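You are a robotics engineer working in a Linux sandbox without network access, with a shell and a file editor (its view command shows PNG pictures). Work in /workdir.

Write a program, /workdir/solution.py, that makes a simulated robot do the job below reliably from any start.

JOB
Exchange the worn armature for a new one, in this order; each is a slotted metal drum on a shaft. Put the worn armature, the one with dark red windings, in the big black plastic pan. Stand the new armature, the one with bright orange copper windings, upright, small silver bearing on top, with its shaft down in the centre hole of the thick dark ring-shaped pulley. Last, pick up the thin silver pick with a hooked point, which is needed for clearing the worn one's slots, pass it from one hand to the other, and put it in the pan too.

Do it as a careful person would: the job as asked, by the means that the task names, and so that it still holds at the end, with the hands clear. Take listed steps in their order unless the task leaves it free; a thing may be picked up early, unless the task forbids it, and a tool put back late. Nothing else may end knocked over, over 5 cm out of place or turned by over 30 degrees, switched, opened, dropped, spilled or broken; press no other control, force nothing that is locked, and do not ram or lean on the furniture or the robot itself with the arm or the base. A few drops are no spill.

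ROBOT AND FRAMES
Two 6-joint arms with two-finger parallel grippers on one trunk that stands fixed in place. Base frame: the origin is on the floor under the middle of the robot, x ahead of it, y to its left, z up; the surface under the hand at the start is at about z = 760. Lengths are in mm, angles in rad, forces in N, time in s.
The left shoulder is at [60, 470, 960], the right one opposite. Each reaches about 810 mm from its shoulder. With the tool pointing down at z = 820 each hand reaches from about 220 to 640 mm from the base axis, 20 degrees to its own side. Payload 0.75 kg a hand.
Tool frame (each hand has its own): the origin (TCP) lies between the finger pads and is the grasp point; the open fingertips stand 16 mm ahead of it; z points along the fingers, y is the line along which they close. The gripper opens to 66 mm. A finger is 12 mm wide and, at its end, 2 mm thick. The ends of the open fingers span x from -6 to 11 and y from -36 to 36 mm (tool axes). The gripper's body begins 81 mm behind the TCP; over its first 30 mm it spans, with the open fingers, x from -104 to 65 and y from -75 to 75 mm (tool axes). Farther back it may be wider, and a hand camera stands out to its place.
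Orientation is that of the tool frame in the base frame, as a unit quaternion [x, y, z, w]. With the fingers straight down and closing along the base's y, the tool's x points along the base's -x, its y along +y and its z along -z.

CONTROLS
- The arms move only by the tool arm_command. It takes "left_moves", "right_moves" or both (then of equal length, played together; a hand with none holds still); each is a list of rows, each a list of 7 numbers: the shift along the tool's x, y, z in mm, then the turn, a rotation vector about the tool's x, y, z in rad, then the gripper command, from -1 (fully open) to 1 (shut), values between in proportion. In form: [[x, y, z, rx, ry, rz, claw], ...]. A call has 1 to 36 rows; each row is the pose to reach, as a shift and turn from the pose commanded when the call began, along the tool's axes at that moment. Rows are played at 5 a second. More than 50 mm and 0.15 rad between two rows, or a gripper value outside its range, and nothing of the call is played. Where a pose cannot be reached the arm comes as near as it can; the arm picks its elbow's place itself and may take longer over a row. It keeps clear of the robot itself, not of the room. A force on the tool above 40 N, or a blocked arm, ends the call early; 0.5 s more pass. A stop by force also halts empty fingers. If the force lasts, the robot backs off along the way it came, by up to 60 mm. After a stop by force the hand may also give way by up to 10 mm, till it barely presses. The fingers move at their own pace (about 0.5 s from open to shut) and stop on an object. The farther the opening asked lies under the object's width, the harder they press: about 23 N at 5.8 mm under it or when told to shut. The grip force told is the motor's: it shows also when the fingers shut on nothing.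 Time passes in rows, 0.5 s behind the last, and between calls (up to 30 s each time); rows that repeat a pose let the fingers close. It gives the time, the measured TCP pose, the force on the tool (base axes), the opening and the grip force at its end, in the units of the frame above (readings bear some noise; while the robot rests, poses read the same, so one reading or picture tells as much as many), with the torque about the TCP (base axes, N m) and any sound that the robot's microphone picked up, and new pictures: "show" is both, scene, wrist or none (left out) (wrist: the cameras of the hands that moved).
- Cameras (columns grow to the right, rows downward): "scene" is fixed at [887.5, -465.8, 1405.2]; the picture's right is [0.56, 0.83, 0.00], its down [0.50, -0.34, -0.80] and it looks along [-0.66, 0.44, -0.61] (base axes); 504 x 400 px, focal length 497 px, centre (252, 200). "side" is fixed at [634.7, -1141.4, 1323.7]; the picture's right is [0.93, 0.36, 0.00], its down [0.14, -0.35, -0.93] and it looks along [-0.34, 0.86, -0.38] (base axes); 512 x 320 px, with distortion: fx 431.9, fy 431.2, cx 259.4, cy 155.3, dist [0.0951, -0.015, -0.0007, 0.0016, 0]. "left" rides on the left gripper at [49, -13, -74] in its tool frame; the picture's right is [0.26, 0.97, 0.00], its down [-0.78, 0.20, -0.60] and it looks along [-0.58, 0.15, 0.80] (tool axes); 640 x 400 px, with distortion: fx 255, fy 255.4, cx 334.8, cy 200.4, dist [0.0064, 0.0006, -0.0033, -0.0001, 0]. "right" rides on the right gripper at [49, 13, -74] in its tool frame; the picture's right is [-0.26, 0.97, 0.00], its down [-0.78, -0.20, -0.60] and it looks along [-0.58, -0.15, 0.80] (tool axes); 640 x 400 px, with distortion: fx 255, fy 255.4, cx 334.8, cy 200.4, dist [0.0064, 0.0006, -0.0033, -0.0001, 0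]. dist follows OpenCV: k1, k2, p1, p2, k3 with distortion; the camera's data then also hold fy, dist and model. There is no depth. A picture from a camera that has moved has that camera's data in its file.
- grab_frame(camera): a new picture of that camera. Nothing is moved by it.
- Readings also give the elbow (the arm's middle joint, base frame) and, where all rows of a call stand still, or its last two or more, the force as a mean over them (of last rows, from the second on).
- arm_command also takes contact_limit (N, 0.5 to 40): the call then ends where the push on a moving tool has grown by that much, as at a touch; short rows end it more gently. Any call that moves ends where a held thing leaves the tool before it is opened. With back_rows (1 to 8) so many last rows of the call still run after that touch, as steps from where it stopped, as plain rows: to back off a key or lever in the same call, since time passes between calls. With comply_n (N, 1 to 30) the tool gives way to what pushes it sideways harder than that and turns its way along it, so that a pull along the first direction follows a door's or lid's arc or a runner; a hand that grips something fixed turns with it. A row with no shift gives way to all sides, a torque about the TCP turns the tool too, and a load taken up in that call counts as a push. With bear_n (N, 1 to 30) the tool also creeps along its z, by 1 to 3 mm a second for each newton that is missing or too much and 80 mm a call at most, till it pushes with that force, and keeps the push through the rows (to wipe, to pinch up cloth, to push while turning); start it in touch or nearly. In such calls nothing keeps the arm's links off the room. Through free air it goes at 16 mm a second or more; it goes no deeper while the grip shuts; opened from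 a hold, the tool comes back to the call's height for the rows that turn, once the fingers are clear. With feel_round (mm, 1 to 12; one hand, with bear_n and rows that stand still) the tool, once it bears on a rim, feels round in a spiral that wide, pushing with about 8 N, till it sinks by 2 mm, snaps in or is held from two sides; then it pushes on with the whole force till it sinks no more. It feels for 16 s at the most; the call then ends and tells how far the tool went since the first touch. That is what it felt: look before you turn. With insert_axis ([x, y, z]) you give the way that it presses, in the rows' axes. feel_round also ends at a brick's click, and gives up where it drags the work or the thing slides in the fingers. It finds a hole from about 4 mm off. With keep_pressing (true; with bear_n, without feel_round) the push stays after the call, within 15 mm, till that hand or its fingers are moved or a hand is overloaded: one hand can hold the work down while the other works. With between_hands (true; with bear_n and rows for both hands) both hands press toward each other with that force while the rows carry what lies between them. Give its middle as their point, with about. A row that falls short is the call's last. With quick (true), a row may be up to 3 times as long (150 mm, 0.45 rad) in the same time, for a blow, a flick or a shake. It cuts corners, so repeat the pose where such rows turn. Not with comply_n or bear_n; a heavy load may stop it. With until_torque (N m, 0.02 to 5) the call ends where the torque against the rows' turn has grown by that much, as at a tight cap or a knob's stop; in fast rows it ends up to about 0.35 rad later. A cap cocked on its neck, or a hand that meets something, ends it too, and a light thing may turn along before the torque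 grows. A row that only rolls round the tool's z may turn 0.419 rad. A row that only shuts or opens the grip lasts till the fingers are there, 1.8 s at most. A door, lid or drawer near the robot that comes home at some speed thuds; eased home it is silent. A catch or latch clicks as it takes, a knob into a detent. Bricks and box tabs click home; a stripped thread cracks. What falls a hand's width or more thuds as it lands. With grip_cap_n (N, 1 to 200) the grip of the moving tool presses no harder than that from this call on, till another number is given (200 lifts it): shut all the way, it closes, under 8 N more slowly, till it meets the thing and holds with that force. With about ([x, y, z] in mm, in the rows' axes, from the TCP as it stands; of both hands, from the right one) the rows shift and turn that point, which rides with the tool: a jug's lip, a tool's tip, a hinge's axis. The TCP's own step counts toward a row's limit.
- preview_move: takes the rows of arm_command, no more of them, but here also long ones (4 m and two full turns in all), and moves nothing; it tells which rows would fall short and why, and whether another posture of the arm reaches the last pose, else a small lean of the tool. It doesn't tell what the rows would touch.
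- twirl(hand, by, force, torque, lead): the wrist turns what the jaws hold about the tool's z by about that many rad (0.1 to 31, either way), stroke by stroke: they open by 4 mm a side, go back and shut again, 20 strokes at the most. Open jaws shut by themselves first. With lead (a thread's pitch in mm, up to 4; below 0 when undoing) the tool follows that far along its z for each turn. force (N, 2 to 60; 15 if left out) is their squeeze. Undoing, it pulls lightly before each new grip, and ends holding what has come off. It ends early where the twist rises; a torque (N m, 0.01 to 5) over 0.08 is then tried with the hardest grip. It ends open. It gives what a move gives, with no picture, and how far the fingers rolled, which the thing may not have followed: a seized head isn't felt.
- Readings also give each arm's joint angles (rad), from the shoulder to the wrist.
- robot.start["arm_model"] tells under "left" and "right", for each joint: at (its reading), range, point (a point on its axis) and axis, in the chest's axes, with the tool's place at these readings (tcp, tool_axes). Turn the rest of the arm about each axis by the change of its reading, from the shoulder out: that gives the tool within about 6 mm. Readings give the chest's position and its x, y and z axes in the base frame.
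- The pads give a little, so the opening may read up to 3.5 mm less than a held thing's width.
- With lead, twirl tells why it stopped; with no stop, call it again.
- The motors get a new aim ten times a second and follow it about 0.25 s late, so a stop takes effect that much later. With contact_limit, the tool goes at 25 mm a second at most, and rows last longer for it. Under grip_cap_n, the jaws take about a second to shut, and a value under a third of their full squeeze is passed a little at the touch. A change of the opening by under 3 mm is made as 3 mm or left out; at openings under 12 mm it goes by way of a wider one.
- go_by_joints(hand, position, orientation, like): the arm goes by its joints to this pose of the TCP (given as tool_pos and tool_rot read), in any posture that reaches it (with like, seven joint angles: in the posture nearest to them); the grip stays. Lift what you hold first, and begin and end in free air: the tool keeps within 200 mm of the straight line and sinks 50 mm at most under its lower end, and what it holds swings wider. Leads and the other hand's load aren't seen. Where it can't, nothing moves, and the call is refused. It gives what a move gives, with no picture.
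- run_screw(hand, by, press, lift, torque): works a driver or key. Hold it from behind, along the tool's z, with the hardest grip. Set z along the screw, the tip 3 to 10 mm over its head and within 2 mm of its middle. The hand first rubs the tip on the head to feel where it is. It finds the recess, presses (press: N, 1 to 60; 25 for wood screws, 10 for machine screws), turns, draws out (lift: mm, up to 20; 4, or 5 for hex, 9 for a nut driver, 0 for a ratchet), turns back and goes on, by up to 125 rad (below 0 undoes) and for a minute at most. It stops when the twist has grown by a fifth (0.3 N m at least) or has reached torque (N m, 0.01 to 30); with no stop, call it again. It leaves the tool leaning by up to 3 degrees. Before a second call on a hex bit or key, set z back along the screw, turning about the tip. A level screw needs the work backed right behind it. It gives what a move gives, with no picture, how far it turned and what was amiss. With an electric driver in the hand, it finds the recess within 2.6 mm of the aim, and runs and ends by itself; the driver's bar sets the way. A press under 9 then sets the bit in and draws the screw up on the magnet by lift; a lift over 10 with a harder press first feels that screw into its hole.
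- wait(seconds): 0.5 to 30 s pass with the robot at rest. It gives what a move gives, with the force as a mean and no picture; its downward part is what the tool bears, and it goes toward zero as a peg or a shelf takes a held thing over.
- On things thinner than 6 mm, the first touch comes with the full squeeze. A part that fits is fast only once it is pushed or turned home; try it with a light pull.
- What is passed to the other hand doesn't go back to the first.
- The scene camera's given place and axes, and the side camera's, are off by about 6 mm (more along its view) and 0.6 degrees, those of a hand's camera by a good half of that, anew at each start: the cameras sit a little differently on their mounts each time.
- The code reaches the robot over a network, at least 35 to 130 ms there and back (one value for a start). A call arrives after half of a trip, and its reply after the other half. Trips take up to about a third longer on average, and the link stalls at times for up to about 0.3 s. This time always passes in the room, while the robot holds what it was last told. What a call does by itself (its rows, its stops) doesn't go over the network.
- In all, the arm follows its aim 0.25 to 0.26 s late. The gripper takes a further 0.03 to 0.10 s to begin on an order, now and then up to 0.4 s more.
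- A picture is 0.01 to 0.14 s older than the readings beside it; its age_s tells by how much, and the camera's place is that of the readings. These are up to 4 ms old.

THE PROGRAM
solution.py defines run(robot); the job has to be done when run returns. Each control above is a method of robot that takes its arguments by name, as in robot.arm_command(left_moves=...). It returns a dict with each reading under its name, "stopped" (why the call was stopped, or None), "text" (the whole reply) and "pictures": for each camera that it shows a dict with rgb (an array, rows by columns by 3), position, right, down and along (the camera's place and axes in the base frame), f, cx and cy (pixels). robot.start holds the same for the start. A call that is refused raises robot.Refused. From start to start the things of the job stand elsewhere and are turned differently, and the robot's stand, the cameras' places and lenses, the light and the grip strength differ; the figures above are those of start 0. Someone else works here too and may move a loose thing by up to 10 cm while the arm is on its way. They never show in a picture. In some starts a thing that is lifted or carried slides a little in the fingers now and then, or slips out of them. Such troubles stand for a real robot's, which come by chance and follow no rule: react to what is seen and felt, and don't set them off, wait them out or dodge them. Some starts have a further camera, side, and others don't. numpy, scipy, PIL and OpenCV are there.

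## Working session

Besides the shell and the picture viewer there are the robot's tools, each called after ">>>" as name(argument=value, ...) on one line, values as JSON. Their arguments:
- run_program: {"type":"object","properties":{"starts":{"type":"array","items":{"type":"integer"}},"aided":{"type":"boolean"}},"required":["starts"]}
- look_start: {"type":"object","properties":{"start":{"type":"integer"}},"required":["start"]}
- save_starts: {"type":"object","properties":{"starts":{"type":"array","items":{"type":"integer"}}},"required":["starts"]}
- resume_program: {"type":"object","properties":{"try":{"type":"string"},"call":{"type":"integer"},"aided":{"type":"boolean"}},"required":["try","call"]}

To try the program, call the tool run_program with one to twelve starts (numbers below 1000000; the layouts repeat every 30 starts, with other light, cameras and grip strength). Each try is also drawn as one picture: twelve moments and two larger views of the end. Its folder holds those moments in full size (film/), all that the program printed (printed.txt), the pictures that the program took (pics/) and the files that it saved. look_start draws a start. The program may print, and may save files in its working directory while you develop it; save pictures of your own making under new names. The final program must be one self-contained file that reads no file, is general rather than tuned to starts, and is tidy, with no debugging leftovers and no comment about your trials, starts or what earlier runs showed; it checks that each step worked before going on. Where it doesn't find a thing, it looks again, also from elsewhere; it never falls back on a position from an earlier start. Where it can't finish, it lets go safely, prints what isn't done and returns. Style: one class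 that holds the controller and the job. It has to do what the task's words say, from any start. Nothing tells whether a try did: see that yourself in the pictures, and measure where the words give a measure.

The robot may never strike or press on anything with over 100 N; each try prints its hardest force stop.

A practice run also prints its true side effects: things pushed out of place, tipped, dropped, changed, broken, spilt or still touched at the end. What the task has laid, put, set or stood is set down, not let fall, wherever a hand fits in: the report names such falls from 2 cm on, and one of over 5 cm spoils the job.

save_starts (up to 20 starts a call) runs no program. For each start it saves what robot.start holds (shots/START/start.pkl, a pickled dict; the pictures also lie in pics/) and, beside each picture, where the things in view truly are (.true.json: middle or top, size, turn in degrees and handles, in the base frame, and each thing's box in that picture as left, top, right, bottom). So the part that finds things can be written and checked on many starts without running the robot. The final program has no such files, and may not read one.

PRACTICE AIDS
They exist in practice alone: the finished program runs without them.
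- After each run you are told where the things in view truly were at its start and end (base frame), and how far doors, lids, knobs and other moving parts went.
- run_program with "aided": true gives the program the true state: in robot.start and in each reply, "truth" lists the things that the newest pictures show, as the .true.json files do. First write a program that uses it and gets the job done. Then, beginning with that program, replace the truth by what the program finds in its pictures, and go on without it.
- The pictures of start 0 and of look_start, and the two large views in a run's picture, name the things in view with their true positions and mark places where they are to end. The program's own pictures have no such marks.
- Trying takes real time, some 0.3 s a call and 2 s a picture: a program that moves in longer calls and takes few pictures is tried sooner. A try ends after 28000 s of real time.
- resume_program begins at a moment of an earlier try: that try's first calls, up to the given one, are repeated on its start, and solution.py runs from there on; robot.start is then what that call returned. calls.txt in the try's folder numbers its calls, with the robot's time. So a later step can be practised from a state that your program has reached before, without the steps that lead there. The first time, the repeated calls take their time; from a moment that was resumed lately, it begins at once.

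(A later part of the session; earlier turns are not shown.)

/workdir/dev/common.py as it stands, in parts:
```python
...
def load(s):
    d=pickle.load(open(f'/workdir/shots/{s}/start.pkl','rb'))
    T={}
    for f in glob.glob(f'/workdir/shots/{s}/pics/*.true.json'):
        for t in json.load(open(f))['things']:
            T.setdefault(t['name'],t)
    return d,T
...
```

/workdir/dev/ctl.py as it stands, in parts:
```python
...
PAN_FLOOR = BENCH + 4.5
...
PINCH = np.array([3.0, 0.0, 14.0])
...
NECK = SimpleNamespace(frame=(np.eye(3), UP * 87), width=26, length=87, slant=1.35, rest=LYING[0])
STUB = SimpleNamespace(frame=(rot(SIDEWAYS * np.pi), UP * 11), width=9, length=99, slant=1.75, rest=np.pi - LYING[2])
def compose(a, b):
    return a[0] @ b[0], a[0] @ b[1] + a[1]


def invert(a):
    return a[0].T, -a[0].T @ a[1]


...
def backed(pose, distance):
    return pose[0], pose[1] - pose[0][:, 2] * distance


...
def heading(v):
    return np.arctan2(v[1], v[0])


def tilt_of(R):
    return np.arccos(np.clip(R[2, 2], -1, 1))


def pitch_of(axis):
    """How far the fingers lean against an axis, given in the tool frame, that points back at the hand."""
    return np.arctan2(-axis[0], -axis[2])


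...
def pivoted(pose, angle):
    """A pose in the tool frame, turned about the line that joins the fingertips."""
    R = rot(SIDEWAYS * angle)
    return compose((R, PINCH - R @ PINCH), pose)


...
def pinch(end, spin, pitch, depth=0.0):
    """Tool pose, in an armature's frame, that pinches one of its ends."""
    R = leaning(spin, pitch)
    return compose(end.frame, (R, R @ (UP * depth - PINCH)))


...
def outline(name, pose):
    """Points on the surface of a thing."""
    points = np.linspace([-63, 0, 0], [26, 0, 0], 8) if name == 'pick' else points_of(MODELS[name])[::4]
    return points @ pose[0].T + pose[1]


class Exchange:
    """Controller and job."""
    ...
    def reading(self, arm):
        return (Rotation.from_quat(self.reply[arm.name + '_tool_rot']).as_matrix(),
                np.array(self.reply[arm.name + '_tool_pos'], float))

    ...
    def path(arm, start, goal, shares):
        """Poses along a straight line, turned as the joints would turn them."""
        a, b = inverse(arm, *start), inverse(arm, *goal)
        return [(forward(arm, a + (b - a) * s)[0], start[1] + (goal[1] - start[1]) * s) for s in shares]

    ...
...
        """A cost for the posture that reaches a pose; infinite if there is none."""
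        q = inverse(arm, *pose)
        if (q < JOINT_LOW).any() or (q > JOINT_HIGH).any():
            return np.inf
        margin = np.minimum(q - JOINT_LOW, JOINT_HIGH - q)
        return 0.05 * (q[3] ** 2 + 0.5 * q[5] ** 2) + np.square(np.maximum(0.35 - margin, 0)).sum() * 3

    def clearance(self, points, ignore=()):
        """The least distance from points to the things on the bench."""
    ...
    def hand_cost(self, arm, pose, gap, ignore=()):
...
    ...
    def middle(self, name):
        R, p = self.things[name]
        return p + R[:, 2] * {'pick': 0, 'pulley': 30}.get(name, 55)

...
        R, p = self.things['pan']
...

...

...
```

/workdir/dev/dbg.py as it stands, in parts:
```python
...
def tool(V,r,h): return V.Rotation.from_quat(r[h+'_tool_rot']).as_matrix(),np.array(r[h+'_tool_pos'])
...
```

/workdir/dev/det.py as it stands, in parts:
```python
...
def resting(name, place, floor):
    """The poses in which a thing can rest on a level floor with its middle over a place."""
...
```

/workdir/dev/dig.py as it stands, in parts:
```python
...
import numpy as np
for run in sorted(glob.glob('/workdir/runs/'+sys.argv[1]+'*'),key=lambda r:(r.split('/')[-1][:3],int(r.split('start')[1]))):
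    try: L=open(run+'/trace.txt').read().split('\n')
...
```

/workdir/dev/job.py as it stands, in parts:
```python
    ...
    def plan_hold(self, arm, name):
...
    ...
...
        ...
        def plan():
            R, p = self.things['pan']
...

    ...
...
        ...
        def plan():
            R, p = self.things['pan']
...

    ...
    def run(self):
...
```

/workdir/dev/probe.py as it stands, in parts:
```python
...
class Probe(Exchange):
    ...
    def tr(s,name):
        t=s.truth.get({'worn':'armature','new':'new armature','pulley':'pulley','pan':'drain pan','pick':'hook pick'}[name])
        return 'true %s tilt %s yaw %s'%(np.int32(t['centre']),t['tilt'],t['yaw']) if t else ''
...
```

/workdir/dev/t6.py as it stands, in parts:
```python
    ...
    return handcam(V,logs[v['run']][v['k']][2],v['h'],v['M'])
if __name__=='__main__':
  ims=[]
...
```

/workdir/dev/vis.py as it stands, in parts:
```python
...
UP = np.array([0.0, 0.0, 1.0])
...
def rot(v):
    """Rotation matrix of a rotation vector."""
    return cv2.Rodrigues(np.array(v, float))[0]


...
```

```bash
            ends = self.pose(arm), goal
            lowest = [outline(arm.held, compose(pose, arm.grasp))[:, 2].min() - BENCH for pose in ends]
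            for level in (40, 62, 85, 115, 145):
                start, end = (raised(pose, max(level - low, 0)) for pose, low in zip(ends, lowest))
                route = self.path(arm, start, end, np.linspace(0.1, 1, 10))
                if min(self.clearance(outline(arm.held, compose(pose, arm.grasp))) for pose in route) > 20:
                    break
            if self.move(arm, start, end, goal, speed=speed) or not self.holding(arm):
                break
        return self.holding(arm)

    def let_go(self, arm, gap):
        """Open the fingers gently and draw them straight back."""
        if arm.held:
            self.things[arm.held], arm.held = compose(self.pose(arm), arm.grasp), None
        self.ease(arm)
        self.grip(arm, min(self.opening(arm) + 3, gap), gap, gap)
        self.move(arm, backed(self.pose(arm), 60), speed=16)

    def park(self, arm):
        R, p = self.pose(arm)
        if arm.side * p[1] < 410 or p[2] < 940:
            self.travel(arm, (leaning(0), np.array([320, 450 * arm.side, 1000.0])))

    # Planning

    @staticmethod
    def strain(arm, pose):
        """A cost for the posture that reaches a pose; infinite if there is none."""
        q = inverse(arm, *pose)
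        if (q < JOINT_LOW).any() or (q > JOINT_HIGH).any():
            return np.inf
        margin = np.minimum(q - JOINT_LOW, JOINT_HIGH - q)
        return 0.05 * (q[3] ** 2 + 0.5 * q[5] ** 2) + np.square(np.maximum(0.35 - margin, 0)).sum() * 3

    def clearance(self, points, ignore=()):
        """The least distance from points to the things on the bench."""
        least = np.inf
        for name, (R, p) in self.things.items():
            if name in ignore:
                continue
            x, y, z = ((points - p) @ R).T
            if name == 'pan':
                outside = np.c_[np.abs(x) - 75, np.abs(y) - 45]
                wall = np.linalg.norm(np.maximum(outside, 0), axis=1) - 20 - np.clip(z, 0, 58) / 5
                least = min(least, np.maximum(np.abs(wall) - 4, z - 58).min())
            for radius, low, high in SOLIDS.get(name, ()):
                least = min(least, np.max([np.hypot(x, y) - radius, low - z, z - high], axis=0).min())
        return least

    def hand_cost(self, arm, pose, gap, ignore=()):
        """A cost for putting a hand at a pose, by its posture, the room around it and the tools behind the pulley."""
        cost = self.strain(arm, pose)
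        if cost == np.inf:
            return cost
        R, p = pose
        body = BODY @ R.T + p
        jaws = np.vstack([np.linspace(part[:4], 1.6 * part[4:] - 0.6 * part[:4], 9).reshape(-1, 3) for part, _ in fingers(gap)])
        behind = np.maximum(self.things['pulley'][1][0] + 85 - body[:, 0], body[:, 2] - BENCH - 120).min()
        room = min(self.clearance(body), self.clearance(jaws @ R.T + p, ignore) + 4, body[:, 2].min() - BENCH - 5)
        return cost + (np.inf if room < 3 else (max(22 - min(room, behind), 0) / 15) ** 2)

    def middle(self, name):
        R, p = self.things[name]
        return p + R[:, 2] * {'pick': 0, 'pulley': 30}.get(name, 55)

    def in_pan(self, points, margin=0.0):
        R, p = self.things['pan']
        return bool((np.abs((points - p) @ R) < [105 + margin, 75 + margin, 64]).all())

    def bench_places(self):
        """Places on the bare part of the bench."""
        places = level_grid([280, -360], [self.things['pulley'][1][0] - 20, 360], 40, BENCH).reshape(-1, 3)
        return [place for place in places if 'pan' not in self.things or not self.in_pan(place, 40)]

    # Seeing

    def calibrate_camera(self, arm):
        """Measure where the hand camera sits, from the fingers against the bare bench."""
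        best = -1.0
        for x, y, yaw, pitch in ((310, 560, 0.5, 0), (300, 640, 0.9, 0), (280, 480, 1.2, -0.2), (380, 560, 0.5, 0.7)):
            self.travel(arm, (leaning(arm.side * yaw, pitch), np.array([x, arm.side * y, 960.0])), gap=66)
            cam, (R, p) = self.picture(arm.name), self.reading(arm)
            cam.R, cam.p = cam.R @ R, (cam.p - p) @ R
            found = mount_error(cam, self.opening(arm))
            if found.support > best:
                best, arm.mount = found.support, compose(invert((found.R, found.p)), (cam.R.T, cam.p))
            if best > 0.88:
                return

    def picture(self, source):
        return camera(self.robot.grab_frame(camera=source)['pictures'][source])

    def own_view(self, arm):
        """A picture from a hand's camera, placed in its tool frame, with its fingers masked."""
        cam = self.picture(arm.name)
        cam.R, cam.p = arm.mount[0].T, arm.mount[1]
        blank(cam, fingers(self.opening(arm), (FINGER, FINGER_ROOT)), np.eye(3), np.zeros(3))
        return cam

    def view(self, arm):
        """A picture from a hand's camera, placed by the calibrated arm, with its fingers and load masked."""
        cam = self.own_view(arm)
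        if arm.held in ARMATURES:
            blank(cam, MODELS[arm.held], *arm.grasp, 8)
        return self.placed(arm, cam)

    def placed(self, arm, cam):
        R, cam.p = compose(self.pose(arm), arm.mount)
        cam.R = R.T
        return cam

    def learn(self, arm, name, found):
        """Kalman step on the joint errors and the place of a thing that stands upright on the bench."""
        k, middle = self.slots[name], points_of(MODELS[name]).mean(axis=0)
        centre, (_, p, axes, points) = found.R @ middle + found.p, forward(arm, self.joints(arm))
        H = np.zeros((5, len(self.state)))
        H[:3, arm.slot], H[3:, arm.slot], H[:2, k:k + 2] = np.cross(axes, centre - points).T, axes.T[:2], -np.eye(2)
        miss = np.r_[centre - [*self.state[k:k + 2], BENCH + middle[2]], np.cross(UP, found.R[:, 2])[:2]]
        sight = centre - compose(self.pose(arm), arm.mount)[1]
        noise = np.linalg.inv(found.info + np.diag([1e-3] * 3 + [10] * 3))[:5, :5] + np.diag([0.8] * 3 + [0.012] * 2) ** 2
        noise[:3, :3] += np.outer(sight, sight) * (0.012 ** 2) + np.eye(3) * (sight @ sight) * 0.003 ** 2
        self.doubt[arm.slot, arm.slot] += np.diag(JOINT_ERROR / 25) ** 2
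        for shifted in (1.0, 100.0):
            self.doubt[k:k + 2, k:k + 2] += np.eye(2) * shifted ** 2
            spread = self.doubt @ H.T
            weight = np.linalg.inv(H @ spread + noise)
            if miss @ weight @ miss < 22:
                self.state -= spread @ weight @ miss
                self.doubt -= spread @ weight @ spread.T
                return True
        return False

    def on_support(self, name, place):
        """Whether an armature at this place may be standing on the pulley or in the pan."""
        over_pulley = 'pulley' in self.things and np.linalg.norm((place - self.things['pulley'][1])[:2]) < 60
        return name in ARMATURES and (over_pulley or ('pan' in self.things and self.in_pan(place)))

    def spot(self, arm, name, cam=None):
        """Find a resting thing in a hand camera's picture and note where it is."""
        cam = cam or self.view(arm)
        if name == 'pick':
            return self.spot_pick(cam, 0.5)
        spread, found = (20, 20, 12, 0.1, 0.1, 0.15), None
        if name in self.things:
            found = refine(cam, name, [self.things[name]], 36, spread)
        for floor in (BENCH, PULLEY_TOP) if name in ARMATURES else (BENCH,):
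            if found is None or found.worth < 0.8:
                found = max(filter(None, [found, find(cam, name, spread, floor)]), key=lambda f: f.worth, default=None)
        if found is None or found.worth < 0.62:
            return False
        upright = tilt_of(found.R) < 0.35
        if name in self.slots and upright and not self.on_support(name, found.p) and self.learn(arm, name, found):
            self.placed(arm, cam)
            self.things[name] = np.eye(3), np.r_[self.state[self.slots[name]:][:2], BENCH]
        elif name == 'pan':
            self.things[name] = rot(UP * heading(found.R[:, 0])), np.r_[found.p[:2], BENCH]
        elif upright or name == 'pulley':
            middle = points_of(MODELS[name]).mean(axis=0)
            self.things[name] = np.eye(3), found.p + found.R @ middle - middle
        else:
            self.things[name] = laid(found.R, found.p)
        return True

    def spot_pick(self, cam, needed):
        """Find the pick on the bare part of the bench and note where it is."""
        for name in MODELS.keys() & self.things.keys():
            blank(cam, MODELS[name], *self.things[name])
        searches = [(needed, lambda: find_pick(cam, (215, -520), (self.things['pulley'][1][0] + 35, 520)))]
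        if 'pick' in self.things:
            last = self.things['pick']
            searches.insert(0, (needed, lambda: find_pick(cam, last[1][:2] - 40, last[1][:2] + 40)))
            if np.linalg.norm(last[1] - cam.p) < 200:
                searches = [(0.33, lambda: follow_pick(cam, last))]
        for least, search in searches:
            score, pose = search()
            if score > least:
                self.things['pick'] = pose
                return True
        return False

    def overview(self, *names):
        """Rough places of things from the fixed cameras."""
        for name in names:
            self.things.pop(name, None)
        for source in ('scene', 'side'):
            missing = [name for name in names if name not in self.things]
            if missing and source in self.robot.start['pictures']:
                cam = self.picture(source)
                for name in missing:
                    if name == 'pick':
                        self.spot_pick(cam, 0.42)
                    elif (found := find(cam, name, FIXED_SPREAD)) and found.worth > 0.68:
                        self.things[name] = found.R, found.p
                        if source == 'scene':
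                            self.marks[name] = found.R, found.p

    def shifted(self, name):
        """Whether the scene camera shows a thing away from where it showed it last."""
        cam, mark = self.picture('scene'), self.marks.get(name)
        if mark and (still := fit(cam, MODELS[name], *mark, (1, 1, 0.5, 0.002, 0.002, 0.01), (2, 1.5))).support > 0.5:
            return False
        found = find(cam, name, FIXED_SPREAD)
        if not found or found.worth < 0.68:
            return False
        self.marks[name] = found.R, found.p
        moved = np.linalg.norm(found.p - (mark or self.things[name])[1]) > (8 if mark else 25)
        if moved:
            self.things[name] = self.marks[name]
        return moved

    def look_at(self, arm, place, distance, yaw=0.0):
        """Bring a place into the clear part of a hand camera's picture; with a load, that is off to one side."""
        loaded, turns, options = arm.held in ARMATURES, np.arange(-0.9, 1, 0.3), []
        if loaded:
            aims = [(turn ** 2, rot(UP * turn) @ self.pose(arm)[0], side) for turn in turns for side in (-0.72, 0.72)]
        else:
            aims = [(pitch ** 2 + turn ** 2, leaning(0.6 * heading(place - arm.shoulder) + yaw + turn, pitch), 0)
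                    for turn in turns for pitch in np.arange(-0.3, 0.95, 0.1)]
        for cost, R, side in aims:
            pose = R, place - R @ (arm.mount[1] + arm.mount[0] @ unit([side, -0.45, 1]) * distance)
            pose = raised(pose, max((950 if loaded else 925) - pose[1][2], 0))
            options.append((cost + self.strain(arm, pose), pose))
        _, pose = cheapest(options)
        if pose and loaded:
            self.carry(arm, pose)
        elif pose:
            self.travel(arm, pose, gap=None if arm.held else 60)
        return self.view(arm)

    def look_again(self, arm, name, yaw=0.0):
        """The picture in which a thing was found near where it was, or None."""
        if name in self.things:
            cam = self.look_at(arm, self.middle(name), {'pan': 350, 'pick': 235}.get(name, 250), yaw)
            if self.spot(arm, name, cam):
                return cam
        return None

    def locate(self, arm, name):
        """Look at a thing where it was, else where the fixed cameras see it, else all along the bench."""
        self.park(self.left if arm is self.right else self.right)
        if cam := self.look_again(arm, name):
            return cam
        last = self.things.get(name)
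        self.overview(name)
        if last:
            self.things.setdefault(name, last)
        if cam := self.look_again(arm, name, 0.6) or self.look_again(arm, name, -0.6):
            return cam
        self.things.pop(name, None)
        for x, y in ((330, 150), (330, -50), (360, -220), (450, 0), (450, 200), (360, 380), (340, 560)):
            cam = self.look_at(arm, np.array([x, y * arm.side, BENCH + 20]), 340)
            if self.spot(arm, name, cam):
                return self.look_again(arm, name) or cam
        raise RuntimeError(f'the {LABELS[name]} was not found')

    def survey(self, arm, name):
        """Look at the pulley and an armature from two sides, which also calibrates the arm."""
        self.park(self.left if arm is self.right else self.right)
        for yaw in (-0.6, 0.6):
            seen = [thing for thing in ('pulley', name) if thing in self.things]
            if seen:
                cam = self.look_at(arm, np.mean([self.middle(thing) for thing in seen], axis=0), 300, yaw)
                for thing in ('pulley', name):
                    self.spot(arm, thing, cam)
        self.locate(arm, 'pulley')
E
sed -i "s/^LYING = .*/&\nFIXED_SPREAD = (15, 15, 2, 0.01, 0.01, 0.1)/" det.py
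cat > job.py <<'E'

    def approach(self, arm, name, hold, stages, gap):
        """Close in on a hold, looking again at each stage; False if the thing is no longer where it was."""
        self.travel(arm, backed(compose(self.things[name], hold), stages[0]), gap=gap)
        for distance in (*stages[1:], None):
            before = self.things[name]
            if not self.spot(arm, name) or displaced(before, self.things[name]):
                self.move(arm, backed(self.pose(arm), 30))
                return False
            if distance is not None:
                self.settle(arm, backed(compose(self.things[name], hold), distance))
        return True

    # Armatures

    def plan_hold(self, arm, name):
        """Cost and choice of an end of the armature to pinch, with the tool's pose in the armature's frame."""
        thing, holds, options = self.things[name], [], []
        if tilt_of(thing[0]) < 0.35:
            for pitch in np.arange(-0.1, 0.85, 0.1):
                later = min(self.plan_seat(arm, invert(pinch(NECK, 0, pitch)), (0,))[0], 5) if name == 'new' else 0
                holds += [(later + (pitch - 0.15) ** 2, NECK, pinch(NECK, heading(thing[1] - arm.shoulder) + turn, pitch))
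                          for turn in np.arange(-1.5, 1.6, 0.25)]
        else:
            for end, extra in ((NECK, 0), (STUB, 3 if name == 'new' else 0.3)):
                for spin, turn, pitch in product((0, np.pi), np.arange(-0.6, 0.61, 0.2), np.linspace(-end.slant, end.slant, 37)):
                    hold = pinch(end, spin + turn, pitch, 3.5 * abs(np.sin(pitch)))
                    lean = tilt_of(-thing[0] @ hold[0])
                    if lean < 1:
                        holds.append((extra + 3 * max(abs(pitch) + 0.3 - end.slant, 0) + 3 * turn ** 2 + 2 * lean ** 2, end, hold))
        for cost, end, hold in holds:
            pose = compose(thing, hold)
            options.append((cost + self.hand_cost(arm, pose, 44, [name]) + self.hand_cost(arm, backed(pose, 75), 44), (end, hold)))
        return cheapest(options)

    def measure_held(self, arm):
        """Update how the armature hangs in the hand; False if it has left the fingers."""
        cam, model, spread = self.own_view(arm), MODELS[arm.held], (3, 1.5, 3, 0.03, 0.1, 0.03)
        best = fit(cam, model, *arm.grasp, spread)
        if best.support < 0.46:
            pitch, plumb = pitch_of(compose(arm.grasp, arm.end.frame)[0][:, 2]), pitch_of(self.pose(arm)[0][2])
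            for angle in np.arange(min(pitch, plumb) - 0.2, max(pitch, plumb) + 0.2, 0.07):
                R = rot(SIDEWAYS * (angle + np.pi))
                for across, down in ((0, 0), (-4, 0), (4, 0), (0, 6), (0, 12), (0, 19)):
                    guess = compose((R, PINCH + R @ [across, 0, -down]), invert(arm.end.frame))
                    found = fit(cam, model, *guess, spread, (5, 3, 2, 2, 1.5))
                    best = found if found.support > best.support + 0.02 else best
        if best.support > 0.34:
            R, p = compose((best.R, best.p), arm.end.frame)
            arm.grasp = compose(squared((swing(UP, R[:, 2] * [1, 0.5, 1]), p)), invert(arm.end.frame))
        else:
            self.reply = self.robot.wait(seconds=0.5)
        return self.holding(arm)

    def take_armature(self, arm, name):
        """Pick up an armature, standing or lying, so that it hangs from the fingers."""
        _, plan = self.plan_hold(arm, name)
        if plan is None:
            raise RuntimeError(f'the {LABELS[name]} lies where the hand cannot take it')
        end, hold = plan
        if not self.approach(arm, name, hold, (80, 35, 0), 44):
            return False
        self.settle(arm, compose(self.things[name], hold))
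        self.grip(arm, end.width + 10, end.width + 4, end.width, 0, 0)
        if abs(self.opening(arm) - end.width) > 6:
            self.let_go(arm, 50)
            return False
        lifted = np.r_[self.middle(name)[:2], outline(name, self.things[name])[:, 2].min() + end.length + 30]
        arm.held, arm.end, arm.grasp = name, end, compose(invert(self.pose(arm)), self.things.pop(name))
        R = self.pose(arm)[0]
        self.move(arm, (R, lifted - R @ PINCH), speed=10)
        pitch, plumb = pitch_of(compose(arm.grasp, end.frame)[0][:, 2]), pitch_of(self.pose(arm)[0][2])
        arm.grasp = pivoted(arm.grasp, np.clip(pitch, plumb - 0.45, plumb + 0.45) - pitch)
        return self.holding(arm) and self.measure_held(arm)

    def bring_over(self, arm, name, plan, height):
        """Carry the held thing over its planned place, following the pan or pulley if that has been moved."""
        for _ in range(3):
            _, poses = plan()
            if not poses or not self.carry(arm, raised(poses[0], height)):
                return None
            if not self.shifted(name):
                break
            self.locate(arm, name)
            if not self.holding(arm):
                return None
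        if arm.held in ARMATURES and not self.measure_held(arm):
            return None
        _, poses = plan()
        return poses if poses and self.carry(arm, raised(poses[0], height)) else None

    def plan_laying(self, arm, places, tilt, later=lambda pose: 0):
        """Cost and tool poses that set the hanging armature down and tip it over; last, the armature's own pose."""
        tilts, options, here = np.linspace(0.28, tilt, 5), [], self.pose(arm)
        points = outline(arm.held, invert(arm.end.frame))
        heights = np.array([-(points @ rot(SIDEWAYS * t)[2]).min() for t in tilts])
        runs = cumulative_trapezoid(heights, tilts, initial=0)
        runs += (arm.end.length - 55) * np.sin(tilt) - runs[-1]
        hang = squared(compose(arm.grasp, arm.end.frame))
        for place, yaw, side in product(places, np.arange(24) * np.pi / 12, (1, -1)):
            frame = rot(UP * yaw)
            ends = [(frame @ rot(SIDEWAYS * side * tilts[k]), place + frame[:, 0] * side * runs[k] + UP * heights[k]) for k in (0, -1)]
            R = ends[0][0] @ hang[0].T
            if -R[:, 2] @ ends[1][0][:, 2] < np.cos(arm.end.slant):
                continue
            poses = [(R, place + frame[:, 0] * side * run + UP * height - R @ hang[1]) for run, height in zip(runs, heights)]
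            cost = self.strain(arm, raised(poses[0], 80)) + 0.3 * tilt_of(-R) ** 2
            cost += np.linalg.norm(rotvec(here[0].T @ R)) / 5 + np.linalg.norm((poses[0][1] - here[1])[:2]) / 250
            options.append((cost, poses, [compose(end, invert(arm.end.frame)) for end in ends]))
        best = np.inf, None
        for cost, poses, (first, last) in sorted(options, key=lambda option: option[0]):
            if cost >= best[0]:
                break
            room = min(self.clearance(outline(arm.held, pose)) for pose in (first, last))
            cost += (max(16 - room, 0) / 5) ** 2 + self.hand_cost(arm, poses[0], 26) + self.hand_cost(arm, poses[-1], 44)
            if room > 0 and cost < best[0]:
                best = cheapest([best, (cost + later(laid(*last)), [*poses, laid(*last)])])
        return best

    def lay_armature(self, arm, plan):
        *poses, resting_pose = plan
        self.touch_down(arm, poses[0], 7)
        if self.holding(arm):
            self.move(arm, *poses[1:-1], raised(poses[-1], -3), speed=10)
            arm.grasp = compose(invert(poses[-1]), resting_pose)
            self.let_go(arm, 44)

    def put_aside(self, arm):
        """Lay what a hand holds on the bench, so that it is easy to take again."""
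        def retake(pose):
            holds = [compose(pose, pinch(NECK, spin, pitch)) for spin, pitch in ((0, 1.15), (np.pi, -1.15))]
            return min(self.hand_cost(arm, hold, 44) + self.strain(arm, backed(hold, 75)) for hold in holds)

        if arm.held == 'pick':
            _, plan = self.plan_pick_place(arm, [place for place in self.bench_places() if place[1] > -50])
        else:
            _, plan = self.plan_laying(arm, self.bench_places(), np.pi / 2 if arm.end is STUB else NECK.rest, retake)
        if plan is None:
            drop = outline(arm.held, compose(self.pose(arm), arm.grasp))[:, 2].min() - BENCH
            self.touch_down(arm, raised(self.pose(arm), -drop), 5)
            self.let_go(arm, 44)
        elif self.carry(arm, raised(plan[0], 30)):
            (self.lay_pick if arm.held == 'pick' else self.lay_armature)(arm, plan)

    def worn_binned(self):
        self.locate(self.right, 'pan')
        self.locate(self.right, 'worn')
        return self.in_pan(self.middle('worn'))

    def bin_worn(self):
        def plan():
            R, p = self.things['pan']
            return self.plan_laying(arm, [np.r_[p[:2] + R[:2, 0] * x, PAN_FLOOR] for x in (-45, -30, 30, 45)], arm.end.rest)

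        arm = self.right
        if self.take_armature(arm, 'worn') and (poses := self.bring_over(arm, 'pan', plan, 82)):
            self.lay_armature(arm, poses)

    def plan_seat(self, arm, grasp, slants=(0, -0.1, 0.1, -0.2, 0.2)):
        """Cost and tool pose that put the new armature's shaft in the pulley's hole."""
        place, options = self.things['pulley'][1] + UP * 20, []
        for slant, turn in product(slants, np.arange(-1.2, 1.3, 0.15)):
            R = rot(UP * (heading(place - arm.shoulder) + turn)) @ rot(SIDEWAYS * slant)
            tool = compose((R, place - R[:, 2] * 17), invert(squared(grasp)))
            options.append((self.hand_cost(arm, tool, 44) + self.strain(arm, raised(tool, 60)) + 30 * slant ** 2, [tool]))
        return cheapest(options)

    def rehang(self, arm):
        """Tip the hand until the armature, swinging in the pinch, sits at an angle that suits the pulley."""
        least, wanted = cheapest([(self.plan_seat(arm, invert(pinch(NECK, 0, pitch)), (0,))[0] + (pitch - 0.15) ** 2, pitch)
                                  for pitch in np.arange(-0.1, 0.85, 0.1)])
        for beyond in (0.3, 0.45, 0.6):
            if wanted is None or self.plan_seat(arm, arm.grasp)[0] < least + 1:
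                break
            pitch = wanted + beyond * np.sign(wanted - pitch_of(arm.grasp[0][:, 2]))
            R, p = self.pose(arm)
            turned_to = [leaning(heading(p - arm.shoulder) + turn, pitch) for turn in np.arange(-0.9, 1, 0.3)]
            _, pose = cheapest([(self.hand_cost(arm, pose, 26), pose) for pose in ((Q, p + (R - Q) @ PINCH) for Q in turned_to)])
            if pose is None:
                break
            self.move(arm, pose, speed=14)
            if not (self.holding(arm) and self.measure_held(arm)):
                return False
        return True

    def lower_into_pulley(self, arm, R):
        """Lower the shaft into the hole; False, with the armature lifted again, if it meets something on the way."""
        def goal():
            return R, self.things['pulley'][1] + UP * 20 - R @ (arm.grasp[1] + 17 * arm.grasp[0][:, 2])

        self.settle(arm, raised(goal(), 48))
        if not (self.holding(arm) and self.measure_held(arm)):
            return False
        self.settle(arm, raised(goal(), 44))
        self.move(arm, raised(goal(), 17), speed=6)
        if self.pose(arm)[1][2] > goal()[1][2] + 26:
            self.move(arm, raised(goal(), 58), speed=12)
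            return False
        self.touch_down(arm, goal(), 8)
        return self.holding(arm)

    def new_seated(self):
        cam = self.locate(self.left, 'new')
        R, p = self.things['new']
        if tilt_of(R) > 0.2 or p[2] > BENCH + 20:
            return False
        blank(cam, MODELS['new'], R, p, 0)
        around = (render(cam, MODELS['pulley'], R, p) > 0) & (cam.free > 0)
        return around.any() and np.maximum(cam.looks['black'], cam.looks['plate'])[around].mean() > 0.55

    def seat_new(self):
        arm = min(self.arms, key=lambda arm: self.plan_hold(arm, 'new')[0] + 2 * (arm is self.right))
        if arm is self.right:
            self.locate(arm, 'new')
        if not (self.take_armature(arm, 'new') and arm.end is NECK and self.rehang(arm)):
            return
        for _ in range(3):
            poses = self.bring_over(arm, 'pulley', lambda: self.plan_seat(arm, arm.grasp), 58)
            if poses and self.lower_into_pulley(arm, poses[0][0]):
                self.let_go(arm, 44)
            if not (poses and self.holding(arm)):
                return
            self.locate(arm, 'pulley')
            if not self.holding(arm):
                return

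    # The pick

    def plan_pinch(self, arm):
        """Cost and tool pose, in the pick's frame, that take one end of its handle and leave the other free."""
        tips, options = np.vstack([part[:4] for part, _ in fingers(9)]) - [3, 0, 16], []
        for (yaw, along), pitch, roll in product(((0, 14), (np.pi, -14)), np.arange(-0.6, 0.65, 0.1), np.arange(-0.42, 0.43, 0.07)):
            R = leaning(yaw, pitch, roll)
            hold = R, [along, 0, 0] + R @ [-3, 0, (-3.5 - (tips @ R[2]).min()) / R[2, 2] - 16]
            pose = compose(self.things['pick'], hold)
            cost = self.hand_cost(arm, pose, 22, ['pick']) + self.hand_cost(arm, backed(pose, 70), 22)
            options.append((cost + 2 * pitch ** 2 + 8 * roll ** 2, hold))
        return cheapest(options)

    def take_pick(self, arm):
        _, hold = self.plan_pinch(arm)
        if hold is None:
            raise RuntimeError('the pick lies where the hand cannot take it')
        if not self.approach(arm, 'pick', hold, (80, 25), 26):
            return False
        self.touch_down(arm, compose(self.things['pick'], hold), 3, 17)
        self.ease(arm)
        self.grip(arm, 9, 0, 0)
        if not 3 < self.opening(arm) < 10:
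            self.let_go(arm, 26)
            return False
        arm.held, arm.grasp = 'pick', invert(hold)
        del self.things['pick']
        self.move(arm, backed(self.pose(arm), 50), speed=14)
        return self.holding(arm)

    def offered(self, giver):
        """Frame, in the giver's tool frame, of the free part of the pick's handle."""
        R, p = giver.grasp
        along = R[:, 0] * np.sign(R[0, 0])
        across = np.cross(along, SIDEWAYS)
        return np.c_[along, np.cross(across, along), across], p + along * max(14, 21 - (p - PINCH) @ along)

    def plan_meeting(self, giver, taker):
        """Cost and choice of the giver's pose, with the pick level, and the taker's pose in the offered frame."""
        options = []
        for x, y, z, lean in product((305, 270), (-60, 0, 60), (900, 930, 960, 990), (1.0, 1.15, 1.3)):
            place, Q = (leaning(0, 0, -lean), np.array([x, y, z], float)), leaning(0, 0, 1.85 - lean)
            give, take = compose(place, invert(self.offered(giver))), (Q, place[1] - Q @ [3, 0, 7])
            cost = self.hand_cost(giver, give, 8) + self.hand_cost(taker, take, 30) + self.strain(taker, backed(take, 70))
            options.append((cost + (z - 900) / 200 + (305 - x) / 70 + (lean - 1.15) ** 2, (give, compose(invert(place), take))))
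        return cheapest(options)

    def measure_offered(self, giver, taker):
        """Update how the pick sits in the giver's fingers from the taker's picture."""
        cam, (R, p) = self.view(taker), self.pose(giver)
        cam.R, cam.p = cam.R @ R, (cam.p - p) @ R
        blank(cam, fingers(self.opening(giver)), np.eye(3), np.zeros(3), 4)
        fits = []
        for angle, along, deep in product(np.arange(-0.4, 0.41, 0.1), range(-16, 17, 4), (-3, 0, 3)):
            Q, q = pivoted(giver.grasp, angle)
            fits.append(fit(cam, PICK, Q, q + Q[:, 0] * along + UP * deep, (4, 1.5, 3, 0.02, 0.08, 0.03), (4, 2, 1.5)))
        best = max(fits, key=lambda found: (found.support - 0.3) * len(found.found))
        if best.support > 0.42 and len(best.found) > 40:
            giver.grasp = best.R, best.p

    def pass_pick(self, giver, taker):
        def take():
            return compose(compose(self.pose(giver), self.offered(giver)), hold)

        _, plan = self.plan_meeting(giver, taker)
        if plan is None:
            return False
        give, hold = plan
        self.travel(giver, give, 930)
        if self.holding(giver):
            self.travel(taker, backed(take(), 70), 1000, gap=30)
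        if self.holding(giver):
            self.settle(taker, backed(take(), 30))
            self.measure_offered(giver, taker)
            self.settle(taker, backed(take(), 22))
            self.settle(taker, take())
            self.grip(taker, 18, 9, 0, 0)
            self.passed = 1.5 < self.opening(taker) < 10
            if self.passed:
                taker.held, taker.grasp = 'pick', compose(invert(take()), compose(self.pose(giver), giver.grasp))
                giver.held = None
            self.let_go(*((giver, 26) if self.passed else (taker, 30)))
        self.park(giver if self.passed else taker)
        return self.passed

    def plan_pick_place(self, arm, places):
        """Cost and tool pose that lay the pick level, with its middle on one of these places."""
        along = arm.grasp[0][:, 0] * np.sign(arm.grasp[0][0, 0])
        rod, here, options = outline('pick', arm.grasp), self.pose(arm), []
        for place, yaw in product(places, np.arange(-6, 7) * np.pi / 12):
            R = leaning(yaw, np.clip(np.arctan2(along[2], along[0]), -0.5, 0.5))
            lowest = (np.vstack([rod + UP * 3.5, FINGER[:2]]) @ R[2]).min()
            pose = R, np.r_[(place - R @ rod.mean(axis=0))[:2], place[2] - lowest]
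            room = self.clearance(rod @ R.T + pose[1])
            if room > 4:
                cost = (max(25 - room, 0) / 12) ** 2 + np.linalg.norm((pose[1] - here[1])[:2]) / 400
                options.append((cost + self.hand_cost(arm, pose, 20), [pose]))
        return cheapest(options)

    def lay_pick(self, arm, plan):
        self.touch_down(arm, plan[0], 3)
        if self.holding(arm):
            self.let_go(arm, 18)

    def pick_binned(self):
        if not self.passed or self.holding(self.right):
            return False
        R, p = self.things['pan']
        for place, yaw in ((self.middle('pick'), 0), (p, 0.7), (p, -0.7)):
            if self.in_pan(place, 60):
                cam = self.look_at(self.right, place, 260, yaw)
                blank(cam, MODELS['worn'], *self.things['worn'])
                score, pose = find_pick(cam, p[:2] - 100, p[:2] + 100, PAN_FLOOR + 3.5, 'black')
                if score > 0.4 and self.in_pan(pose[1]):
                    return True
        return False

    def bin_pick(self):
        def plan():
            R, p = self.things['pan']
            grid = level_grid([-75, -45], [75, 45], 15, PAN_FLOOR - BENCH).reshape(-1, 3)
            return self.plan_pick_place(self.right, grid @ R.T + p)

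        arm = self.right if self.passed else self.left
        if not self.holding(arm):
            self.locate(arm, 'pick')
            if arm is self.left and self.plan_pinch(arm)[1] is None:
                self.locate(self.right, 'pick')
                self.take_pick(self.right)
                return
            if not self.take_pick(arm):
                return
        if not self.passed:
            for _ in range(2):
                if self.pass_pick(self.left, self.right) or not self.holding(self.left):
                    break
        if self.holding(self.right) and (poses := self.bring_over(self.right, 'pan', plan, 85)):
            self.lay_pick(self.right, poses)

    # The job

    def achieve(self, done, attempt):
        """Try a step until a fresh look shows it done; a hand that is left holding something lays it down."""
        for _ in range(8):
            if done():
                return
            attempt()
            self.empty_hands()
        if not done():
            raise RuntimeError('it did not work in eight attempts')

    def empty_hands(self):
        for arm in self.arms:
            if self.holding(arm):
                self.put_aside(arm)

    def run(self):
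        left_to_do = ['putting the worn armature in the pan', 'standing the new armature in the pulley',
                      'passing the pick from hand to hand and putting it in the pan']
        try:
            self.overview('worn', 'new', 'pulley', 'pan')
            for arm in self.arms:
                self.calibrate_camera(arm)
            self.survey(self.right, 'worn')
            self.overview('pick')
            self.achieve(self.worn_binned, self.bin_worn)
            del left_to_do[0]
            self.survey(self.left, 'new')
            self.achieve(self.new_seated, self.seat_new)
            del left_to_do[0]
            self.achieve(self.pick_binned, self.bin_pick)
            left_to_do = ['making sure that both armatures are still in their places']
            self.achieve(self.worn_binned, self.bin_worn)
            self.achieve(self.new_seated, self.seat_new)
            print('Done.')
        except (RuntimeError, self.robot.Refused) as trouble:
            print(f'Stopped: {trouble}. Not done: {"; ".join(left_to_do)}.')
        try:
            self.empty_hands()
            for arm in self.arms:
                self.park(arm)
        except self.robot.Refused as trouble:
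            print(f'The hands could not be cleared: {trouble}')
E
python - <<'E'
s=open('vis.py').read()
s=s.replace("from types import","from itertools import product\nfrom types import").replace("from scipy.ndimage","from scipy.integrate import cumulative_trapezoid\nfrom scipy.ndimage")
open('vis.py','w').write(s)
s=open('probe.py').read()
s=s.replace("""    def view(s,arm):
        c=super().view(arm); s.cam=c; pic=dict(s.raw['pictures'][arm.name]); pic['rgb']=cv2.imencode('.png',pic['rgb'])[1]
        _pk.dump(dict(pic=pic,R=c.R,p=c.p,""","""    def own_view(s,arm):
        c=super().own_view(arm); s.cam=c; pic=dict(s.raw['pictures'][arm.name]); pic['rgb']=cv2.imencode('.png',pic['rgb'])[1]; W=compose(s.pose(arm),arm.mount)
        _pk.dump(dict(pic=pic,R=W[0].T,p=W[1],""")
s=s.replace("R,p=arm.grasp; ax=R[:,2];","R,p=compose(arm.grasp,arm.end.frame); ax=R[:,2];").replace("'neck',p+ax*NECK,","'neck',p,")
s=s.replace("_fit_log.clear(); _sup.clear(); ok=super().measure_held(arm);","_fit_log.clear(); _sup.clear(); nm=arm.held; ok=super().measure_held(arm);").replace("s.tr(arm.held))\n        s.shot(s.cam,arm.held,","s.tr(nm))\n        s.shot(s.cam,nm,")
s=s.replace("def _wrap(name):","""    def measure_offered(s,g,t):
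        _sup.clear(); b=g.grasp; super().measure_offered(g,t); s.log('OFFER#%d'%(s.k+1),g.grasp[1]-b[1],np.degrees(rotvec(g.grasp[0]@b[0].T)),'s%.2f'%max(_sup),g.grasp is not b); s.shot(s.cam,PICK,g.grasp,'offer')
    def shifted(s,name):
        _sup.clear(); _fit_log.clear(); r=super().shifted(name); s.log('NOTE shifted' if r else 'unshifted',name,'s%.2f'%_sup[0] if _sup else '',*_fit_log,s.tr(name)); return r
    def pick_binned(s):
        _fit_log.clear(); r=super().pick_binned()
        if s.passed: s.log('pick_binned#%d'%(s.k+1),r,*_fit_log,s.tr('pick')); s.shot(s.cam,'pick',_last[0],'binned %s'%r)
        return r
def _wrap(name):""")
s=s.replace("'fetch','rehang','drag')","'put','rehang','lower','worn','new','bring')and n!='new_arm'")
s=s.replace("f=_find_pick(*a,**k);","f=_find_pick(*a,**k); _last[0]=f[1];").replace("_fit_log=[]","_fit_log=[]; _last=[None]")
s=s.replace("if isinstance(r,(bool,np.bool_)): s.log('<<',name,r)","if isinstance(r,(bool,np.bool_)): s.log('<<',name,('yes' if r else 'no') if name in ('worn_binned','new_seated') else r)")
s=s.replace("s.reply['stopped'] or ''); return ok","'STOP '+s.reply['stopped'] if s.reply['stopped'] else ''); return ok")
s=s.replace("""        ok=super().grip(arm,*g,**k); s.log(' grip',arm.name[0],np.int32(g),k or ''""","""        ok=super().grip(arm,*g,**k); s.log(' grip',arm.name[0],np.int32(g),'F',np.int32(s.reply[arm.name+'_ft_force'])""")
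open('probe.py','w').write(s)
E
./build.sh job.py probe.py; python -m pyflakes ../solution.py 2>/dev/null | head; echo built
```

```text
built
```

```bash
cd /workdir/dev; cat > t20.py <<'E'
import sys,time; sys.path.insert(0,'/workdir')
from dbg import *
import subprocess; subprocess.run('cat vis.py det.py arm.py ctl.py job.py | grep -v "^from \\(vis\\|det\\|arm\\|ctl\\) import" > /tmp/sol.py',shell=True); sys.path.insert(0,'/tmp')
from sol import *
from collections import Counter
def setup(s):
    d,T=load(s); X=Exchange(SimpleNamespace(start=d))
    for n,m in (('armature','worn'),('new armature','new'),('pulley','pulley'),('drain pan','pan'),('hook pick','pick')):
        if n in T:
            R=rot(UP*np.radians(T[n]['yaw'])) if m in('pan','pick') else np.eye(3)
            X.things[m]=R,np.r_[T[n]['centre'][:2],763.5 if m=='pick' else 760]+(R[:,0]*19 if m=='pick' else 0)
    return X
def put(X,arm,pose):
    X.reply=dict(X.reply); X.reply[arm.name+'_tool_rot']=Rotation.from_matrix(pose[0]).as_quat(); X.reply[arm.name+'_tool_pos']=pose[1]
if __name__=='__main__':
  rng=np.random.default_rng(0); C=Counter(); tm=Counter()
  def timed(k,f):
    t=time.time(); r=f(); tm[k]=max(tm[k],round(time.time()-t,1)); return r
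  for s in range(30):
   for name in ('worn','new'):
    for rep in range(2):
        X=setup(s)
        if len(X.things)<5: continue
        p0=X.things.pop(name)[1]
        if name=='new': del X.things['worn']
        for _ in range(100):
            a=rng.uniform(0,7); place=p0+rng.uniform(0,130)*np.array([np.cos(a),np.sin(a),0])
            pose=resting(name,place,760)[rng.integers(49,73) if rng.random()<0.7 else rng.integers(1,49)]
            if X.clearance(outline(name,pose))>0 and not X.in_pan(place,20) and 250<place[0]<X.things['pulley'][1][0]+60: break
        X.things[name]=pose
        arms=[X.right] if name=='worn' else X.arms
        plans=[(timed('hold',lambda:X.plan_hold(a,name)),a) for a in arms]
        (c,plan),arm=min(plans,key=lambda x:x[0][0]+2*(x[1] is X.right))
        tag=(name,int(np.degrees(tilt_of(pose[0]))),arm.name,plan and ('neck' if plan[0] is NECK else 'stub'))
        if plan is None: C[tag]+=1; print('none',s,name,place,np.degrees(heading(pose[0][:,2]))); continue
        end,hold=plan; tool=compose(pose,hold); lean=np.degrees(tilt_of(-tool[0]))
        mid=X.middle(name); del X.things[name]
        arm.held,arm.end,arm.grasp=name,end,invert(hold); R=tool[0]; up=(R,np.r_[mid[:2],760+end.length+30]-R@PINCH); put(X,arm,up)
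        pitch,plumb=pitch_of(compose(arm.grasp,end.frame)[0][:,2]),pitch_of(R[2]); arm.grasp=pivoted(arm.grasp,np.clip(pitch,plumb-.4,plumb+.4)-pitch)
        hang=np.degrees(tilt_of(compose(compose(up,arm.grasp),end.frame)[0]))
        if name=='worn':
            Rp,pp=X.things['pan']; c2,pl=timed('pan',lambda:X.plan_laying(arm,[np.r_[pp[:2]+Rp[:2,0]*x,PAN_FLOOR] for x in (-45,-30,30,45)],end.rest))
        elif end is STUB:
            def retake(pose):
                return min(X.hand_cost(arm,h,44)+X.strain(arm,backed(h,75)) for h in [compose(pose,pinch(NECK,a,b)) for a,b in ((0,1.15),(np.pi,-1.15))])
            c2,pl=timed('aside',lambda:X.plan_laying(arm,X.bench_places(),np.pi/2,retake))
        else: c2,pl=timed('seat',lambda:X.plan_seat(arm,arm.grasp))
        C[tag+(pl is not None,)]+=1
        if rep==0 and s%3==0: print(s,tag,'cost %.1f lean %.0f hang %.0f liftstrain %.1f next %.1f'%(c,lean,hang,X.strain(arm,up),c2))
  for k in sorted(C,key=str): print(k,C[k])
  print(tm)
E
time python t20.py
```

```text
0 ('worn', 124, 'right', 'stub') cost 0.6 lean 6 hang 23 liftstrain 0.0 next 0.8
0 ('new', 124, 'left', 'stub') cost 3.0 lean 1 hang 23 liftstrain 0.0 next 0.4
3 ('worn', 124, 'right', 'stub') cost 0.4 lean 1 hang 23 liftstrain 0.1 next 0.9
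3 ('new', 124, 'left', 'stub') cost 3.0 lean 1 hang 23 liftstrain 0.0 next 0.1
6 ('worn', 124, 'right', 'stub') cost 0.6 lean 12 hang 25 liftstrain 0.0 next 1.2
6 ('new', 124, 'left', 'stub') cost 3.1 lean 1 hang 23 liftstrain 0.0 next 0.2
9 ('worn', 90, 'right', 'stub') cost 0.4 lean 6 hang 23 liftstrain 0.0 next 0.9
9 ('new', 124, 'left', 'stub') cost 3.1 lean 11 hang 23 liftstrain inf next 0.8
12 ('worn', 52, 'right', 'neck') cost 0.0 lean 1 hang 23 liftstrain 0.0 next 0.9
12 ('new', 90, 'right', 'neck') cost 1.0 lean 32 hang 25 liftstrain 0.1 next 0.3
15 ('worn', 90, 'right', 'stub') cost 0.4 lean 6 hang 23 liftstrain 0.0 next 1.0
15 ('new', 124, 'left', 'neck') cost 2.8 lean 48 hang 23 liftstrain 0.2 next 0.0
18 ('worn', 124, 'right', 'stub') cost 0.4 lean 1 hang 23 liftstrain 0.0 next 1.3
18 ('new', 124, 'left', 'stub') cost 3.0 lean 1 hang 23 liftstrain 0.0 next 0.5
21 ('worn', 52, 'right', 'neck') cost 0.1 lean 3 hang 23 liftstrain 0.0 next 0.9
21 ('new', 124, 'left', 'stub') cost 3.1 lean 1 hang 23 liftstrain 0.0 next 0.3
24 ('worn', 124, 'right', 'stub') cost 0.4 lean 1 hang 23 liftstrain 0.0 next 1.0
24 ('new', 90, 'left', 'stub') cost 3.2 lean 12 hang 23 liftstrain 0.0 next 0.8
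27 ('worn', 124, 'right', 'stub') cost 0.4 lean 1 hang 23 liftstrain 0.0 next 0.8
27 ('new', 124, 'left', 'stub') cost 3.0 lean 1 hang 23 liftstrain 0.0 next 0.5
('new', 124, 'left', 'neck', True) 7
('new', 124, 'left', 'stub', True) 28
('new', 52, 'left', 'neck', False) 6
('new', 52, 'left', 'neck', True) 3
('new', 90, 'left', 'neck', False) 2
('new', 90, 'left', 'neck', True) 7
('new', 90, 'left', 'stub', True) 5
('new', 90, 'right', 'neck', True) 2
('worn', 124, 'right', 'stub', True) 38
('worn', 52, 'right', 'neck', True) 8
('worn', 90, 'right', 'neck', True) 3
('worn', 90, 'right', 'stub', True) 11
Counter({'aside': 1.1, 'hold': 0.2, 'pan': 0.1, 'seat': 0})
real	0m52.361s
user	0m50.434s
sys	0m0.325s
```

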